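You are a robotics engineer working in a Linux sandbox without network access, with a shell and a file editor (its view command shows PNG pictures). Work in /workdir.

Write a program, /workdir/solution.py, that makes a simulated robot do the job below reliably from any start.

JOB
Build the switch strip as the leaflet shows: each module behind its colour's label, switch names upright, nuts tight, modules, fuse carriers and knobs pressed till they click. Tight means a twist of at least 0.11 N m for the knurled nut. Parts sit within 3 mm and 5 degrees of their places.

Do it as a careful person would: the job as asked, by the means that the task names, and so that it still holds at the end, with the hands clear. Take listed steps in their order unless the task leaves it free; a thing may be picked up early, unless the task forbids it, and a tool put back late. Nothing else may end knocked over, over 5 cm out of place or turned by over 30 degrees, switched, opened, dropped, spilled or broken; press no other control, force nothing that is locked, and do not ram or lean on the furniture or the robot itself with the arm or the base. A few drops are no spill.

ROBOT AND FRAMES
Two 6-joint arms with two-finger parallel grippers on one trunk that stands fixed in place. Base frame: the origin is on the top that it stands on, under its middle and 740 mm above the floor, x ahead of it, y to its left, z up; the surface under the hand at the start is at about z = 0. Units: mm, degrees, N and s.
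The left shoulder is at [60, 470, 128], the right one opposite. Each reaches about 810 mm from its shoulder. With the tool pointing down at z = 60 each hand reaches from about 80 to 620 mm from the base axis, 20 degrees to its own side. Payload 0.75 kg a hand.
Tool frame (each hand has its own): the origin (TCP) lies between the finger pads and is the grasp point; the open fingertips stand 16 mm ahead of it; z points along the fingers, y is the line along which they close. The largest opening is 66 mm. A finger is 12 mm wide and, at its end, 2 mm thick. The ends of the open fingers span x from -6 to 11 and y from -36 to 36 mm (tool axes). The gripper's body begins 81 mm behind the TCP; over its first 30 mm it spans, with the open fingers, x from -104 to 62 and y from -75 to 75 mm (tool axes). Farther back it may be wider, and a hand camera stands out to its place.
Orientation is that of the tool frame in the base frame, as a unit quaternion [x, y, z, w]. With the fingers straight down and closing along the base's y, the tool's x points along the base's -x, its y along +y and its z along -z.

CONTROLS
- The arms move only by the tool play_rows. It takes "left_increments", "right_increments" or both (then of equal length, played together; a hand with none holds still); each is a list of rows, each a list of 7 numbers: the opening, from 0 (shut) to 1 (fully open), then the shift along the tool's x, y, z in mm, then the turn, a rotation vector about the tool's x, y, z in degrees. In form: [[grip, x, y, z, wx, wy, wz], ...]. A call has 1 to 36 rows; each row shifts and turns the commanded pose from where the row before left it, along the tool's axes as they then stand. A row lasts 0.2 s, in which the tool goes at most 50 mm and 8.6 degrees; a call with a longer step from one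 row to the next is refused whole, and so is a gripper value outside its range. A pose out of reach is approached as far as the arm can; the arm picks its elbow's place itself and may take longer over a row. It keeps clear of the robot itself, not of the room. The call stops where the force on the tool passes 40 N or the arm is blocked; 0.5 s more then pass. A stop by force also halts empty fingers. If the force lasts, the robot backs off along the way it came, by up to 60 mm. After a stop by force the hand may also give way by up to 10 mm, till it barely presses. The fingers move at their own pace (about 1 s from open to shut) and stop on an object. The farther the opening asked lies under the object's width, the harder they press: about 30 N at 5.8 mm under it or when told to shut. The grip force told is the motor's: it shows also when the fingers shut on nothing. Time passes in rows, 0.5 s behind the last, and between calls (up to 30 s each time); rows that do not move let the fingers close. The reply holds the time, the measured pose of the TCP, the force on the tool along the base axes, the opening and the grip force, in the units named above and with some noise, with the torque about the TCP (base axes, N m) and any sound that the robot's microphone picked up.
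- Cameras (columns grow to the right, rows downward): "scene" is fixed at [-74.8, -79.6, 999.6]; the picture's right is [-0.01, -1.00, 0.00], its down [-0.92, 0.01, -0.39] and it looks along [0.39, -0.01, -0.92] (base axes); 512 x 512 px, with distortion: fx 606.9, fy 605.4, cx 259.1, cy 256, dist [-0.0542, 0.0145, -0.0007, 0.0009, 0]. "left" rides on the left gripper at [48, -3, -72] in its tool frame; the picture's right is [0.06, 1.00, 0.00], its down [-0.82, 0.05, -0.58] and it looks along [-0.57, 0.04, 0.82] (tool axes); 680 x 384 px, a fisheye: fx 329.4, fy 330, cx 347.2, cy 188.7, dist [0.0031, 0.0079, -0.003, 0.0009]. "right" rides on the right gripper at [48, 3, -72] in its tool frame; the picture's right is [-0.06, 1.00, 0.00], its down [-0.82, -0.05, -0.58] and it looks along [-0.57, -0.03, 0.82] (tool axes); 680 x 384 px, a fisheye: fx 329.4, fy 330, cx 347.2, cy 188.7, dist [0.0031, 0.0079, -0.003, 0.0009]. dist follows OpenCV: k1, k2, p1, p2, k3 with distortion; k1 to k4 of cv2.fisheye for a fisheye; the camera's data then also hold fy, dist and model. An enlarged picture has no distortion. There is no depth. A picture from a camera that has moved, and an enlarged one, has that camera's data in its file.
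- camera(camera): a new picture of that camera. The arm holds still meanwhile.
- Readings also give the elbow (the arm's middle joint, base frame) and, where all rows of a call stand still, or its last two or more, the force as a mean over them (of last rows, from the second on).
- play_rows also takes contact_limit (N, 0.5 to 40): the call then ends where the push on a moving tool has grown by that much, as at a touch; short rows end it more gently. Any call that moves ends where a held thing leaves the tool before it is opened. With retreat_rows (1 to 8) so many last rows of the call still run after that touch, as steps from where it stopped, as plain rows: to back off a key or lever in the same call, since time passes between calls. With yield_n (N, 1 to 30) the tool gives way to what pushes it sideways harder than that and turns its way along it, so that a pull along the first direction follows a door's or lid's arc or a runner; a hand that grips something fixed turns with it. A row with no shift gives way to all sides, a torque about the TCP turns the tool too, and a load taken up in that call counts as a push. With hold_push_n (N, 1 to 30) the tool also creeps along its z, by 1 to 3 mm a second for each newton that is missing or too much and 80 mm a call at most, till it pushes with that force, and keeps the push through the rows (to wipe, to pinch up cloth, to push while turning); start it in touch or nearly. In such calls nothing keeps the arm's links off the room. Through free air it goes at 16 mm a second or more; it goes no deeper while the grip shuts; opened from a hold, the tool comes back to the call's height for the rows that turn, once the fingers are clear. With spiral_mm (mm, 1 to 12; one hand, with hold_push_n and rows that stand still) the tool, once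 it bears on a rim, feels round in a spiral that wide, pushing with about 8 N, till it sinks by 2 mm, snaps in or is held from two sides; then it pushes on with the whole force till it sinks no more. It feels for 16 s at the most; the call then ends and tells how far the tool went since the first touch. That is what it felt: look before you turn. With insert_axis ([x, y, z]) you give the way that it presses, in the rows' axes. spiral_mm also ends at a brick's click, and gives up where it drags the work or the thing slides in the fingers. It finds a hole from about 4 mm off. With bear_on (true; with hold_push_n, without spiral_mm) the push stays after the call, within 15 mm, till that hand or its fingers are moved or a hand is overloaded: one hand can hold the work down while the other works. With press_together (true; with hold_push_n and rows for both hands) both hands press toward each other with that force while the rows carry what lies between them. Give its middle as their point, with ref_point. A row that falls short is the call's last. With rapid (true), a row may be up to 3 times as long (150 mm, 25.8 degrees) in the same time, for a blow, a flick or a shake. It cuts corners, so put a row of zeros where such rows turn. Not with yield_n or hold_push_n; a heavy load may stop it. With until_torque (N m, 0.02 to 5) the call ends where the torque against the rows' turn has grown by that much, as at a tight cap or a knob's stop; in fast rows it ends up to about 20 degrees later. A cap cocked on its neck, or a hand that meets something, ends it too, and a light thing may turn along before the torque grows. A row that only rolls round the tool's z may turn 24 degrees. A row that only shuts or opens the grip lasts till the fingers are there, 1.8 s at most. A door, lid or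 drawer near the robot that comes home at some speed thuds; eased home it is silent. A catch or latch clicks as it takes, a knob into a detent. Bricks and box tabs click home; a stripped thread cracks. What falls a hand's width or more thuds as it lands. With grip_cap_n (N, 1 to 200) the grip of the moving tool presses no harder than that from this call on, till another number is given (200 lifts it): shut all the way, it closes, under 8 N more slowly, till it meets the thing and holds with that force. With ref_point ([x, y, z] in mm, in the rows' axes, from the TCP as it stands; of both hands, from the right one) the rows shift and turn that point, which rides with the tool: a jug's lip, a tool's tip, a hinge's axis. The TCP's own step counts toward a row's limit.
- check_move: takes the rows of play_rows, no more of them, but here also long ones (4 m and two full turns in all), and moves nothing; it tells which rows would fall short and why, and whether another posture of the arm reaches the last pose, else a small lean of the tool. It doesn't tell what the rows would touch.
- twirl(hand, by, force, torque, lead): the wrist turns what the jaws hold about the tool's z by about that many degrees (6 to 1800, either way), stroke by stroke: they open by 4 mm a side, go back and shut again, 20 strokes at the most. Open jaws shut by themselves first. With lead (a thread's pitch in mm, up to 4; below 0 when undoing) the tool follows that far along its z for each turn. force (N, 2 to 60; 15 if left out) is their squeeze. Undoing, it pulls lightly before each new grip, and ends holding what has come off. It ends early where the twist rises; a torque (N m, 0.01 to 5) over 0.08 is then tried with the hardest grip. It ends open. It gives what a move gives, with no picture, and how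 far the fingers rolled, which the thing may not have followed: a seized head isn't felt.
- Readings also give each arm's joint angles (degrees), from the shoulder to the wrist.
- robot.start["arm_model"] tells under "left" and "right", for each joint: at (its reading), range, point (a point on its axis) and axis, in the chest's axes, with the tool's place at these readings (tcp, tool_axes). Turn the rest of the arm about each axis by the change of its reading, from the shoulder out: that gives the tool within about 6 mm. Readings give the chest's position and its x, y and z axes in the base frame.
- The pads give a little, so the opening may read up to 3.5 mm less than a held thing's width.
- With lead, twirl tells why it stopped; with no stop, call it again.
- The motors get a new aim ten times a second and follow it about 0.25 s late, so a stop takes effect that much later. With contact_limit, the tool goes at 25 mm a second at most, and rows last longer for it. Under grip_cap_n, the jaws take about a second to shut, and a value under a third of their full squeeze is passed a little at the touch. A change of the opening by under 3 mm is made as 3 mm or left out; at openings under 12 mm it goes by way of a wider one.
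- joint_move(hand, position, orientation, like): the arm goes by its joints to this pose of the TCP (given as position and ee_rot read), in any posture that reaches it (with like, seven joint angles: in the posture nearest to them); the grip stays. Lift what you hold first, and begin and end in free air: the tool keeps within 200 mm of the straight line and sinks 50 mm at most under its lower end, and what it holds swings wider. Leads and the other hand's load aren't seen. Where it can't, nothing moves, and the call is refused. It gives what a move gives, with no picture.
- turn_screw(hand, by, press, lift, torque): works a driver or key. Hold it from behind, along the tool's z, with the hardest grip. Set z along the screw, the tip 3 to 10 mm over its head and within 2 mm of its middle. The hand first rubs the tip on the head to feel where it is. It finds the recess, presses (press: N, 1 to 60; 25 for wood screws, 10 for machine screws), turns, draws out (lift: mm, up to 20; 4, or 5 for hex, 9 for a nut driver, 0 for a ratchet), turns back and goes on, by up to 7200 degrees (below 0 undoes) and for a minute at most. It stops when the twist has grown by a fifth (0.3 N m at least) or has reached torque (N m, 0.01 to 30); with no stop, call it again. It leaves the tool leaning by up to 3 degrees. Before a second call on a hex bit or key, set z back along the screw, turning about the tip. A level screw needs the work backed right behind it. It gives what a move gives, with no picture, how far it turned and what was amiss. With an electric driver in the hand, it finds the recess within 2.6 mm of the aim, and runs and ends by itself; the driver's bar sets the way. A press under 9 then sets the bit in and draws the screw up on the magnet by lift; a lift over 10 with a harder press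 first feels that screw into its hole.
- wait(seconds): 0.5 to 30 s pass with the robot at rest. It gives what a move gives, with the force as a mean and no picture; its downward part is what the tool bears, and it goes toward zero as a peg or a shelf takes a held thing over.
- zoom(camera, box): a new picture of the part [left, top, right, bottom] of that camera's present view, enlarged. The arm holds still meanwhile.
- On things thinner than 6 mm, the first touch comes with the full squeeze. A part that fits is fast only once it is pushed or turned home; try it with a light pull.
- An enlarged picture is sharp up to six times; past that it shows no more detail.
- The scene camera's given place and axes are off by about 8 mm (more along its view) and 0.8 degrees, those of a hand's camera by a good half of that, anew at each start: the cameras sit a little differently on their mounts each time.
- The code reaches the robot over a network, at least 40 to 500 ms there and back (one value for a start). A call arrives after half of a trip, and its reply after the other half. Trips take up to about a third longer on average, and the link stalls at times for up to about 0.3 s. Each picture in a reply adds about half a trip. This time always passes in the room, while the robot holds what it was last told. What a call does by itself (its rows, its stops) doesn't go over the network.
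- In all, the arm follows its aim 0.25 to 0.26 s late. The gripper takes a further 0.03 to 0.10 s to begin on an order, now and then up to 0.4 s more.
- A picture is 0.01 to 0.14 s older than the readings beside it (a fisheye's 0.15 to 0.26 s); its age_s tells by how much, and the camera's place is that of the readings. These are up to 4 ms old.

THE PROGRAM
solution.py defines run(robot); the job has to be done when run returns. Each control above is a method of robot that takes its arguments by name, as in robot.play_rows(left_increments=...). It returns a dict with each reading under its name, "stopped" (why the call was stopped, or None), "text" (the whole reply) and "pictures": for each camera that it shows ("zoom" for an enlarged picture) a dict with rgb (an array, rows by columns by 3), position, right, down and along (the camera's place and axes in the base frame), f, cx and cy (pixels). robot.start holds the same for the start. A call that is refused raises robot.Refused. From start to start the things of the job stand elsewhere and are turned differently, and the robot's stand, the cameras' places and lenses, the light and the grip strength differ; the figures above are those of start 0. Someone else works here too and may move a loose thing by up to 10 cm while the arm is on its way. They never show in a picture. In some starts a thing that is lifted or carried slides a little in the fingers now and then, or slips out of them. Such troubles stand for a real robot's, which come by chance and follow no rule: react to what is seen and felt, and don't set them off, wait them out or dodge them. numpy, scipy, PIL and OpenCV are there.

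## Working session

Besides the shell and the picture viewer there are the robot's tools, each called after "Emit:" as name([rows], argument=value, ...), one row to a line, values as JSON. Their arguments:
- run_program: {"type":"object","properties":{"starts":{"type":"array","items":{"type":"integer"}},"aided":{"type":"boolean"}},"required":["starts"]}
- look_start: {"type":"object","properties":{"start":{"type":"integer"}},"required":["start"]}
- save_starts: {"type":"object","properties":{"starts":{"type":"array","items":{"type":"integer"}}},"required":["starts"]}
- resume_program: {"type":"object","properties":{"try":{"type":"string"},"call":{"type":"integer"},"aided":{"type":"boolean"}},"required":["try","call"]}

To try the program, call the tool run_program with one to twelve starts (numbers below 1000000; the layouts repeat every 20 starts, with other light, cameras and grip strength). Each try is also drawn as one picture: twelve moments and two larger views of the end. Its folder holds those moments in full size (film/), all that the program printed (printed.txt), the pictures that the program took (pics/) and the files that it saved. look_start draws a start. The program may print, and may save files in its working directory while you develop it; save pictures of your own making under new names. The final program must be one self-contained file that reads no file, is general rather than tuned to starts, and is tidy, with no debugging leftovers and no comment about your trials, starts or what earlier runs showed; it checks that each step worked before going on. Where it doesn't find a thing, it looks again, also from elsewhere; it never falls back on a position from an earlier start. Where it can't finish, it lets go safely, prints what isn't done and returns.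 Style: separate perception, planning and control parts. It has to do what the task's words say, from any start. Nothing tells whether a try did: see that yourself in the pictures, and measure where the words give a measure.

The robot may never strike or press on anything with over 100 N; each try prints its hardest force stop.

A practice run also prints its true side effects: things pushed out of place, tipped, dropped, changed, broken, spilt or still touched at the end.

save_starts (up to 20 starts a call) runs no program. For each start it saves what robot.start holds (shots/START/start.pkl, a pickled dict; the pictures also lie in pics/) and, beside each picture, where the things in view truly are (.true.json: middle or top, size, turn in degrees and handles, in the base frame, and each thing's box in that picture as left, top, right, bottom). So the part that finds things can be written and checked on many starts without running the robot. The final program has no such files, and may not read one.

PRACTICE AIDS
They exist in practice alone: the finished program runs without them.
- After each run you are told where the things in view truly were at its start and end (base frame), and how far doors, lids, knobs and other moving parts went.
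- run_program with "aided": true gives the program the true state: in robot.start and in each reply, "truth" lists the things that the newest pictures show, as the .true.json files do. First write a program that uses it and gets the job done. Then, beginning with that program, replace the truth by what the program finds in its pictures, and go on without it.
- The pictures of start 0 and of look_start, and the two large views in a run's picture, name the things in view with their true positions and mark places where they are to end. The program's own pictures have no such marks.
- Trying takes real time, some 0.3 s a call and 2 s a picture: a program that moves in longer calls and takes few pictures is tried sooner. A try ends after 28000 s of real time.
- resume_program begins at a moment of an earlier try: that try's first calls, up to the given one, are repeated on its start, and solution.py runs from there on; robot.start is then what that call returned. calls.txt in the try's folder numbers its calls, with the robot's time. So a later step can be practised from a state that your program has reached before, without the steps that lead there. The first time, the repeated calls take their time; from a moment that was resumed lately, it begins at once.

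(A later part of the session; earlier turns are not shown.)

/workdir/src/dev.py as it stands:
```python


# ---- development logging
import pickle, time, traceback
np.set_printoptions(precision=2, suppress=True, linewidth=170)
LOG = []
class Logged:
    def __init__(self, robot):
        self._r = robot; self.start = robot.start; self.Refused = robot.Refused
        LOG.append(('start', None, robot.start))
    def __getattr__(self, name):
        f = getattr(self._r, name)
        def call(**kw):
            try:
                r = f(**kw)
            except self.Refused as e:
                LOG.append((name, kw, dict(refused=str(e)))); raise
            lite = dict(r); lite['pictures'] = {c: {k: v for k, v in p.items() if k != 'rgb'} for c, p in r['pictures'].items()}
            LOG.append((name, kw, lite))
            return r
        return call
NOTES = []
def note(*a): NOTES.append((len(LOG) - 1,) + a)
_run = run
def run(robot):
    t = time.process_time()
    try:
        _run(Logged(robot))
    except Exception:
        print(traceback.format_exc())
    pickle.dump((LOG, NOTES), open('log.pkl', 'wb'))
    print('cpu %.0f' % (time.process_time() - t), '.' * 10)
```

View /workdir/tmp/a.png

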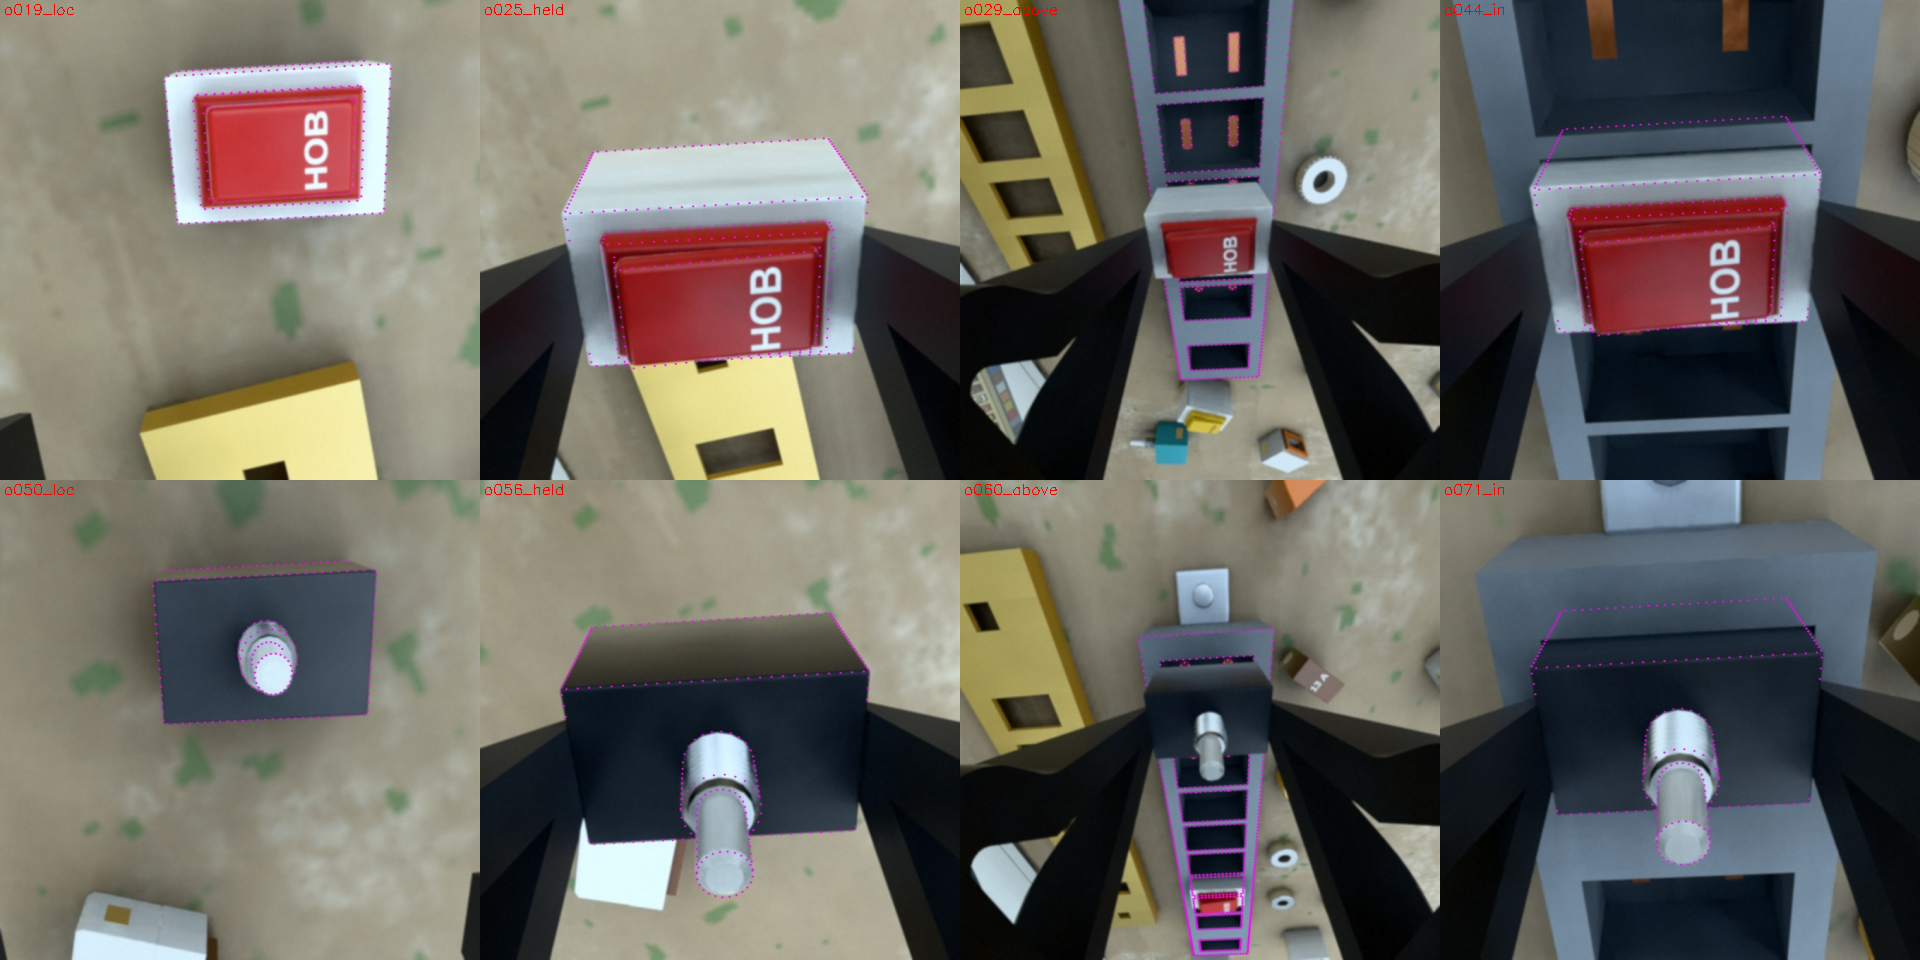

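```bash
cd /workdir && ls && cat build.sh && wc -l src/*.py *.py
```

```text
__pycache__
base.py
build.sh
dims.py
e1.py
e2.py
e3.py
e4.py
lib.py
mont.py
pics
runs
shots
solution.py
src
start0
tmp
vis.py
#!/bin/bash
# build.sh [job file] : dev build
cat src/a_*.py src/b_*.py src/c_*.py src/d_*.py $(ls src/e_*.py 2>/dev/null) src/f_*.py ${@:-src/g_job.py} src/dev.py > solution.py
cp solution.py lib.py
python3 -m py_compile solution.py
   166 src/a_geometry.py
    55 src/b_kit.py
   169 src/c_perception.py
   163 src/d_arm.py
    32 src/dev.py
   130 src/f_control.py
    89 base.py
    24 dims.py
    27 e1.py
    41 e2.py
    21 e3.py
    79 e4.py
   794 lib.py
    15 mont.py
   794 solution.py
   138 vis.py
  2737 total
```

```bash
cd /workdir && cat src/a_geometry.py src/b_kit.py src/c_perception.py
```

```text
"""Builds the switch strip that the leaflet shows.

Each arm is first calibrated against the screwed-down frame. The hand cameras then find the parts by
matching solid models to the pictures, and every part goes through the same cycle: look, turn it upright
or pass it to the other arm if need be, grip, line up by sight, press home, check.

Sections: geometry, the kit, perception, the arm's model, planning, control, the job.
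Units are mm, N and radians; a pose is a 4 x 4 matrix in the base frame unless its name says otherwise.
"""
import itertools
from dataclasses import dataclass, field

import cv2
import numpy as np
from scipy.optimize import linear_sum_assignment
from scipy.spatial import ConvexHull
from scipy.spatial.transform import Rotation

# ======================================================================================================
# Geometry
# ======================================================================================================

DEG = np.pi / 180
X, Y, Z = np.eye(3)
DOWN = np.diag([-1.0, 1.0, -1.0])


def turn(vector):
    """Rotation matrix of a rotation vector, or a stack of them."""
    return Rotation.from_rotvec(vector).as_matrix()


def turn_vector(rotation):
    return Rotation.from_matrix(rotation).as_rotvec()


def about(axis, degrees):
    return turn(np.multiply.outer(degrees, axis) * DEG)


def pose(rotation=np.eye(3), position=(0, 0, 0)):
    rotation, position = np.asarray(rotation), np.asarray(position)
    result = np.zeros(np.broadcast_shapes(rotation.shape[:-2], position.shape[:-1]) + (4, 4))
    result[..., :3, :3], result[..., :3, 3], result[..., 3, 3] = rotation, position, 1
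    return result


def shift(x=0.0, y=0.0, z=0.0):
    return pose(position=(x, y, z))


def inverse(frame):
    return pose(frame[:3, :3].T, -frame[:3, :3].T @ frame[:3, 3])


def apply(frame, points):
    return np.asarray(points) @ np.swapaxes(frame[..., :3, :3], -1, -2) + (
        frame[:3, 3] if frame.ndim == 2 else frame[..., None, :3, 3])


def offset(frame, other):
    """Shift and turn (six numbers, in the axes of frame) that lead from frame to other."""
    step = inverse(frame) @ other
    return np.r_[step[:3, 3], turn_vector(step[:3, :3])]


def nudge(frame, step):
    return frame @ pose(turn(step[3:]), step[:3])


def between(start, end, count):
    """Poses at even steps on the straight way from start (left out) to end."""
    share = np.arange(1, count + 1)[:, None] / count
    swing = turn_vector(end[:3, :3] @ start[:3, :3].T)
    return pose(turn(share * swing) @ start[:3, :3], start[:3, 3] + share * (end[:3, 3] - start[:3, 3]))


def heading(frame):
    """Direction of the frame's x axis seen from above, in degrees."""
    return np.arctan2(frame[1, 0], frame[0, 0]) / DEG


def norm(vectors):
    return np.linalg.norm(vectors, axis=-1)


def block(width, length, bottom, top, x=0.0, y=0.0):
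    return np.array([[x + i * width / 2, y + j * length / 2, z]
                     for i in (-1, 1) for j in (-1, 1) for z in (bottom, top)])


def rings(*levels, sides=24):
    """Corners of a body of revolution given as (radius, height) pairs."""
    angle = np.arange(sides) * 2 * np.pi / sides
    return np.vstack([np.c_[r * np.cos(angle), r * np.sin(angle), np.full(sides, z)] for r, z in levels])


class Solid:
    """A convex body, less some convex hollows that do not overlap each other."""

    def __init__(self, corners, hollows=(), crease=50):
        self.corners = np.array(corners, float)
        self.hollows = list(hollows)
        hull = ConvexHull(self.corners)
        normals = hull.equations[:, :3]
        self.planes = np.unique(hull.equations.round(6), axis=0)
        self.edges = []
        for face, (triangle, neighbours) in enumerate(zip(hull.simplices, hull.neighbors)):
            for k, other in enumerate(neighbours):
                flatness = normals[face] @ normals[other]
                if face < other and flatness < 1 - 1e-6:
                    a, b = self.corners[np.delete(triangle, k)]
                    self.edges.append((a, b, normals[face], normals[other], flatness < np.cos(crease * DEG)))

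    def distance(self, points):
        """How far points lie outside (never more than the true distance); negative inside."""
        return (points @ self.planes[:, :3].T + self.planes[:, 3]).max(-1)

    def span(self, eye, rays):
        slope = rays @ self.planes[:, :3].T
        slope = np.where(np.abs(slope) < 1e-9, 1e-9, slope)
        reach = -(self.planes[:, :3] @ eye + self.planes[:, 3]) / slope
        return np.where(slope < 0, reach, -np.inf).max(1), np.where(slope > 0, reach, np.inf).min(1)

    def crossed(self, eye, rays):
        """Share of each ray from the eye that runs through material."""
        near, far = self.span(eye, rays)
        near, far = np.maximum(near, 0), np.minimum(far, 1)
        share = np.maximum(far - near, 0)
        if share.any():
            for hollow in self.hollows:
                first, last = hollow.span(eye, rays)
                share -= np.maximum(np.minimum(far, last) - np.maximum(near, first), 0)
        return share


class Shape:
    """Solids with points strewn along those of their edges that a picture can show."""

    def __init__(self, solids, spacing=1.5, shows=None, markings=()):
        self.solids = solids
        self.corners = np.vstack([solid.corners for solid in solids])
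        self.low, self.high = self.corners.min(0), self.corners.max(0)
        bodies = solids + [hollow for solid in solids for hollow in solid.hollows] + list(markings)
        samples = []
        for a, b, left, right, crease in (edge for body in bodies for edge in body.edges):
            count = max(1, round(norm(b - a) / spacing))
            for share in (np.arange(count) + 0.5) / count:
                point = a + (b - a) * share
                if shows is None or shows(point):
                    samples.append((point, (b - a) / norm(b - a), left, right, crease))
        self.points, self.tangents, self.left, self.right, self.crease = map(np.array, zip(*samples))

    def hides(self, eye, points):
        rays = points - eye
        least = 0.15 / norm(rays)
        return np.any([solid.crossed(eye, rays) > least for solid in self.solids], axis=0)

    def seen_from(self, eye):
        """Indices of the points that lie on a visible crease or outline."""
        sight = eye - self.points
        outline = ((sight * self.left).sum(1) > 0) != ((sight * self.right).sum(1) > 0)
        index = np.flatnonzero(self.crease | outline)
        return index[~self.hides(eye, self.points[index])]


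# ======================================================================================================
# The kit
# ======================================================================================================

POCKETS = (-130, -84, -56, -28, 0, 28, 56, 84, 130)
FRAME_TOP, POCKET_FLOOR, MODULE_TOP, FASCIA_TOP = 30.0, 8.0, 40.0, 43.0


def frame_shape():
    pockets = [Solid(block(24.6, 40.6, POCKET_FLOOR, FRAME_TOP, x)) for x in POCKETS]
    contacts = [Solid(block(12, 4, POCKET_FLOOR, POCKET_FLOOR + 0.15, x, y)) for x in POCKETS for y in (-11, 11)]
    return Shape([Solid(block(304, 56, 0, FRAME_TOP), pockets)], 3.0, markings=contacts,
                 shows=lambda p: p[2] > FRAME_TOP - 0.01 or abs(p[2] - POCKET_FLOOR - 0.15) < 0.01)


def fascia_shape():
    windows = [Solid(block(18.6, 30.6, 10, 13, x)) for x in POCKETS[1:-1]]
    holes = [Solid(block(10.8, 10.8, 10, 13, x)) for x in (POCKETS[0], POCKETS[-1])]
    return Shape([Solid(block(304, 56, 0, 13), windows + holes + [Solid(block(298, 50, 0, 10))])], 3.0,
                 shows=lambda p: p[2] > 12.99)


def chamfered(width, length, height, chamfer, hollows=()):
    return Solid(np.r_[block(width, length, 1.2 * chamfer, height),
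                       block(width - 2 * chamfer, length - 2 * chamfer, 0, 0)], hollows)


def module_shape(*tops):
    return Shape([chamfered(24, 40, 32, 1.3), *tops])


FRAME, FASCIA = frame_shape(), fascia_shape()
BEZEL = block(18, 30, 32, 36)
SWITCH = module_shape(Solid(BEZEL), Solid(apply(pose(about(X, 6), (0, 0, 39.2)), block(14.7, 26.4, -5, 0))))
LAMP = module_shape(Solid(BEZEL), Solid(rings((6, 36), (6, 38.2), (3.6, 40.6))))
HOLDER = module_shape(Solid(BEZEL, [Solid(block(11.6, 23.6, 32.2, 36))]))
DIMMER = module_shape(Solid(rings((5, 32), (5, 45))), Solid(rings((3, 45), (3, 58.7))))
CARRIER = Shape([chamfered(11, 23, 27.5, 0.9)], 1.0)
NUT = Shape([Solid(rings((11.2, 0), (11.2, 10)), [Solid(rings((5.4, 0), (5.4, 10)))])])
KNOB = Shape([Solid(rings((13.3, 0), (13.3, 16.5), (11.8, 18)))])

# The fingers touch only along the edge of their tips; PINCH is the middle between these edges.
PINCH = shift(3.5, 0, 15.8)


def finger(side, opening, margin=0.0):
    """The two convex pieces of the finger on the tool's +y or -y side."""
    def section(z, x_low, x_high, inner, outer):
        return [(x, side * (opening / 2 + y), z) for x in (x_low - margin, x_high + margin)
                for y in (inner - margin, outer + margin)]
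    waist = section(-20, -14.5, 15.5, 3.5, 18)
    return [Solid(section(15.8 + margin, -1.5, 8.5, 0, 1.5) + waist),
            Solid(waist + section(-35, -20, 24, 4, 42) + section(-81, -36, 24, 4, 42))]


# ======================================================================================================
# Perception
# ======================================================================================================


def camera_pose(picture):
    axes = np.array([picture["right"], picture["down"], picture["along"]]).T
    return pose(Rotation.from_matrix(axes).as_matrix(), picture["position"])


@dataclass
class Match:
    """A shape fitted to a picture."""
    seen: np.ndarray          # its pose in the camera's frame
    support: float = 0.0      # share of its visible edge points that lie on an edge of the picture
    count: int = 0            # number of those points
    information: np.ndarray = field(default_factory=lambda: np.eye(6) * 1e-6)


class View:
    """An enlarged (pinhole) picture, the true pose of its camera and the things known to be in the way."""

    def __init__(self, picture, camera, blockers=()):
        self.camera = camera
        self.blockers = list(blockers)
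        self.focal = picture["f"]
        self.centre = np.array([picture["cx"], picture["cy"]]) - 0.5
        rgb = picture["rgb"].astype(np.float32)
        self.image = cv2.GaussianBlur(rgb, (0, 0), 1.0)
        self.linear = cv2.GaussianBlur((rgb / 255) ** 2.2, (0, 0), 1.0)
        self.size = np.array(rgb.shape[1::-1])
        self._grains = {}

    def pixels(self, points):
        """Picture coordinates of points given in the camera's frame."""
        return self.focal * points[..., :2] / np.maximum(points[..., 2:], 1e-3) + self.centre

    def on_plane(self, pixels, height):
        """Where the lines of sight through pixels meet the level plane at a height."""
        pixels = np.asarray(pixels, float)
        rays = np.concatenate([(pixels - self.centre) / self.focal, np.ones(pixels.shape[:-1] + (1,))], -1)
        rays = rays @ self.camera[:3, :3].T
        eye = self.camera[:3, 3]
        return eye + rays * (height - eye[2]) / np.minimum(rays[..., 2:], -1e-3)

    @staticmethod
    def sample(image, pixels):
        flat = pixels.reshape(-1, pixels.shape[-2], 2).astype(np.float32)
        values = cv2.remap(image, flat, None, cv2.INTER_LINEAR)
        return values.reshape(pixels.shape[:-1] + image.shape[2:])

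    def shows(self, points, border=4):
        """Which points (camera frame) lie in the picture with no blocker before them."""
        pixels = self.pixels(points)
        free = (pixels > border).all(1) & (pixels < self.size - 1 - border).all(1) & (points[:, 2] > 10)
        for shape, seen in self.blockers:
            if free.any():
                back = inverse(seen)
                free[free] = ~shape.hides(back[:3, 3], apply(back, points[free]))
        return free

    def edge_points(self, shape, seen):
        """The shape's visible edge points: their indices, pixels and the edges' normals in the picture."""
        index = shape.seen_from(inverse(seen)[:3, 3])
        index = index[self.shows(apply(seen, shape.points[index]))]
        points = apply(seen, shape.points[index])
        pixels = self.pixels(points)
        along = self.pixels(points + 0.1 * shape.tangents[index] @ seen[:3, :3].T) - pixels
        broadside = norm(along) > 0.02 * self.focal / points[:, 2]
        along = along[broadside] / norm(along[broadside])[:, None]
        return index[broadside], pixels[broadside], along[:, ::-1] * (-1, 1)

    def _slopes(self, image, pixels, normals, steps):
        line = pixels[:, None] + normals[:, None] * steps[..., None]
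        side = normals[:, None, ::-1] * (1.5, -1.5)
        profile = sum(self.sample(image, line + k * side) for k in (-1, 0, 1))
        return norm(profile[:, 2:] - profile[:, :-2]) / 6

    def nearest_edges(self, pixels, normals, reach):
        """Distance along each normal to the likeliest edge within reach, and that edge's strength."""
        def summit(a, b, c):
            return np.clip(0.5 * (a - c) / np.minimum(a - 2 * b + c, -1e-6), -1, 1)

        steps = np.arange(-reach - 2, reach + 3)
        slope = self._slopes(self.image, pixels, normals, steps)
        inner, steps = slope[:, 1:-1], steps[2:-2]
        merit = np.where((inner >= slope[:, :-2]) & (inner > slope[:, 2:]), np.minimum(inner, 12 + 0.1 * inner), 0)
        merit = merit * np.exp(-0.5 * (steps / (0.6 * reach)) ** 2)
        rows, best = np.arange(len(pixels)), merit.argmax(1)
        distance = steps[best] + summit(*(slope[rows, best + k] for k in range(3)))
        if reach <= 3:
            # A lens blurs light, not pixel values: only in linear light does an edge keep its place.
            fine = self._slopes(self.linear, pixels, normals, distance[:, None] + np.arange(-2, 3))
            distance = distance + summit(*np.log(fine + 1e-6).T)
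        return distance, np.where(merit.max(1) > 0, inner[rows, best], 0)

    def fit(self, shape, seen, spread, reaches=(10, 7, 5, 3, 2, 2), prior=None):
        """Draws a shape onto the picture's edges. spread: how far (mm, degrees; along and about the shape's
        axes) it is expected to lie from prior, which is where it starts unless given."""
        prior = seen if prior is None else prior
        stiffness = (np.asarray(spread, float) * (1, 1, 1, DEG, DEG, DEG)) ** -2
        for reach in reaches:
            index, pixels, normals = self.edge_points(shape, seen)
            if len(index) < 12:
                return Match(seen)
            distance, strength = self.nearest_edges(pixels, normals, reach)
            targets, own = pixels + normals * distance[:, None], shape.points[index]
            trust = np.clip((strength - 1.5) / 6, 0, 1)
            for tolerance in (0.5, 0.3, 0.2):
                points = apply(seen, own)
                misses = ((targets - self.pixels(points)) * normals).sum(1)
                pull = np.c_[normals, -(normals * points[:, :2]).sum(1) / points[:, 2]] * self.focal / points[:, 2:]
                pull = pull @ seen[:3, :3]
                jacobian = np.c_[pull, np.cross(own, pull)]
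                weights = trust / (1 + (misses / (reach * tolerance)) ** 2) ** 2 * 4 / reach ** 2
                information = jacobian.T @ (jacobian * weights[:, None])
                gradient = jacobian.T @ (weights * misses) + stiffness * offset(seen, prior)
                seen = nudge(seen, np.linalg.solve(information + np.diag(stiffness), gradient))
        support = (trust * np.exp(-0.5 * (misses / 0.9) ** 2)).mean()
        return Match(seen, float(support), len(index), information + np.eye(6) * 1e-6)

    def grain(self, blur):
        """Direction of the picture's edges, as the cosine and sine of twice its angle, spread by blur."""
        if blur not in self._grains:
            gx = cv2.Sobel(self.image, -1, 1, 0, scale=1 / 8)
            gy = cv2.Sobel(self.image, -1, 0, 1, scale=1 / 8)
            xx, yy, xy = (gx * gx).sum(2), (gy * gy).sum(2), (gx * gy).sum(2)
            self._grains[blur] = cv2.GaussianBlur(
                np.dstack([xx - yy, 2 * xy]) / (xx + yy + 50)[..., None], (0, 0), blur)
        return self._grains[blur]

    def scan(self, shape, seen, trials, blur, most=200):
        """How well the edges that the shape shows at pose seen line up with the picture's at each trial."""
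        index = shape.seen_from(inverse(seen)[:3, 3])
        index = index[np.linspace(0, len(index) - 1, min(most, len(index))).astype(int)]
        own, tangents = shape.points[index].astype(np.float32), shape.tangents[index].astype(np.float32)
        scores = []
        for first in range(0, len(trials), 2000):
            batch = trials[first:first + 2000].astype(np.float32)
            points = apply(batch, own)
            along = tangents @ np.swapaxes(batch[:, :3, :3], 1, 2)
            u = along[..., 0] * points[..., 2] - points[..., 0] * along[..., 2]
            v = along[..., 1] * points[..., 2] - points[..., 1] * along[..., 2]
            grain = self.sample(self.grain(blur), self.pixels(points))
            agreement = (grain[..., 0] * (v * v - u * u) - grain[..., 1] * 2 * u * v) / (u * u + v * v + 1e-9)
            scores.append(agreement.mean(1))
        return np.concatenate(scores)


def best_apart(scores, places, count):
    """Indices of the best scores whose places (scaled) lie at least 1 apart."""
    scores, chosen = scores.copy(), []
    while len(chosen) < count and scores.max() > -np.inf:
        chosen.append(scores.argmax())
        scores[norm(places - places[chosen[-1]]) < 1] = -np.inf
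    return chosen


def find_long_part(view, shape, xs, ys, headings, spread, tries=12):
    """Searches the table for the frame or the fascia, whose windows repeat: the best of several fits."""
    places = np.array(list(itertools.product(xs, ys, headings)), float)
    trials = inverse(view.camera) @ pose(about(Z, places[:, 2]), places * (1, 1, 0))
    scores = view.scan(shape, trials[len(trials) // 2], trials, 3.5)
    best = max((view.fit(shape, trials[k], spread, (12, 10, 8, 5, 3, 2))
                for k in best_apart(scores, places / (10, 10, 5), tries)),
               key=lambda match: (match.support - 0.5) * match.count)
    return view.fit(shape, best.seen, spread, (6, 5, 4, 3, 3, 2, 2))
```

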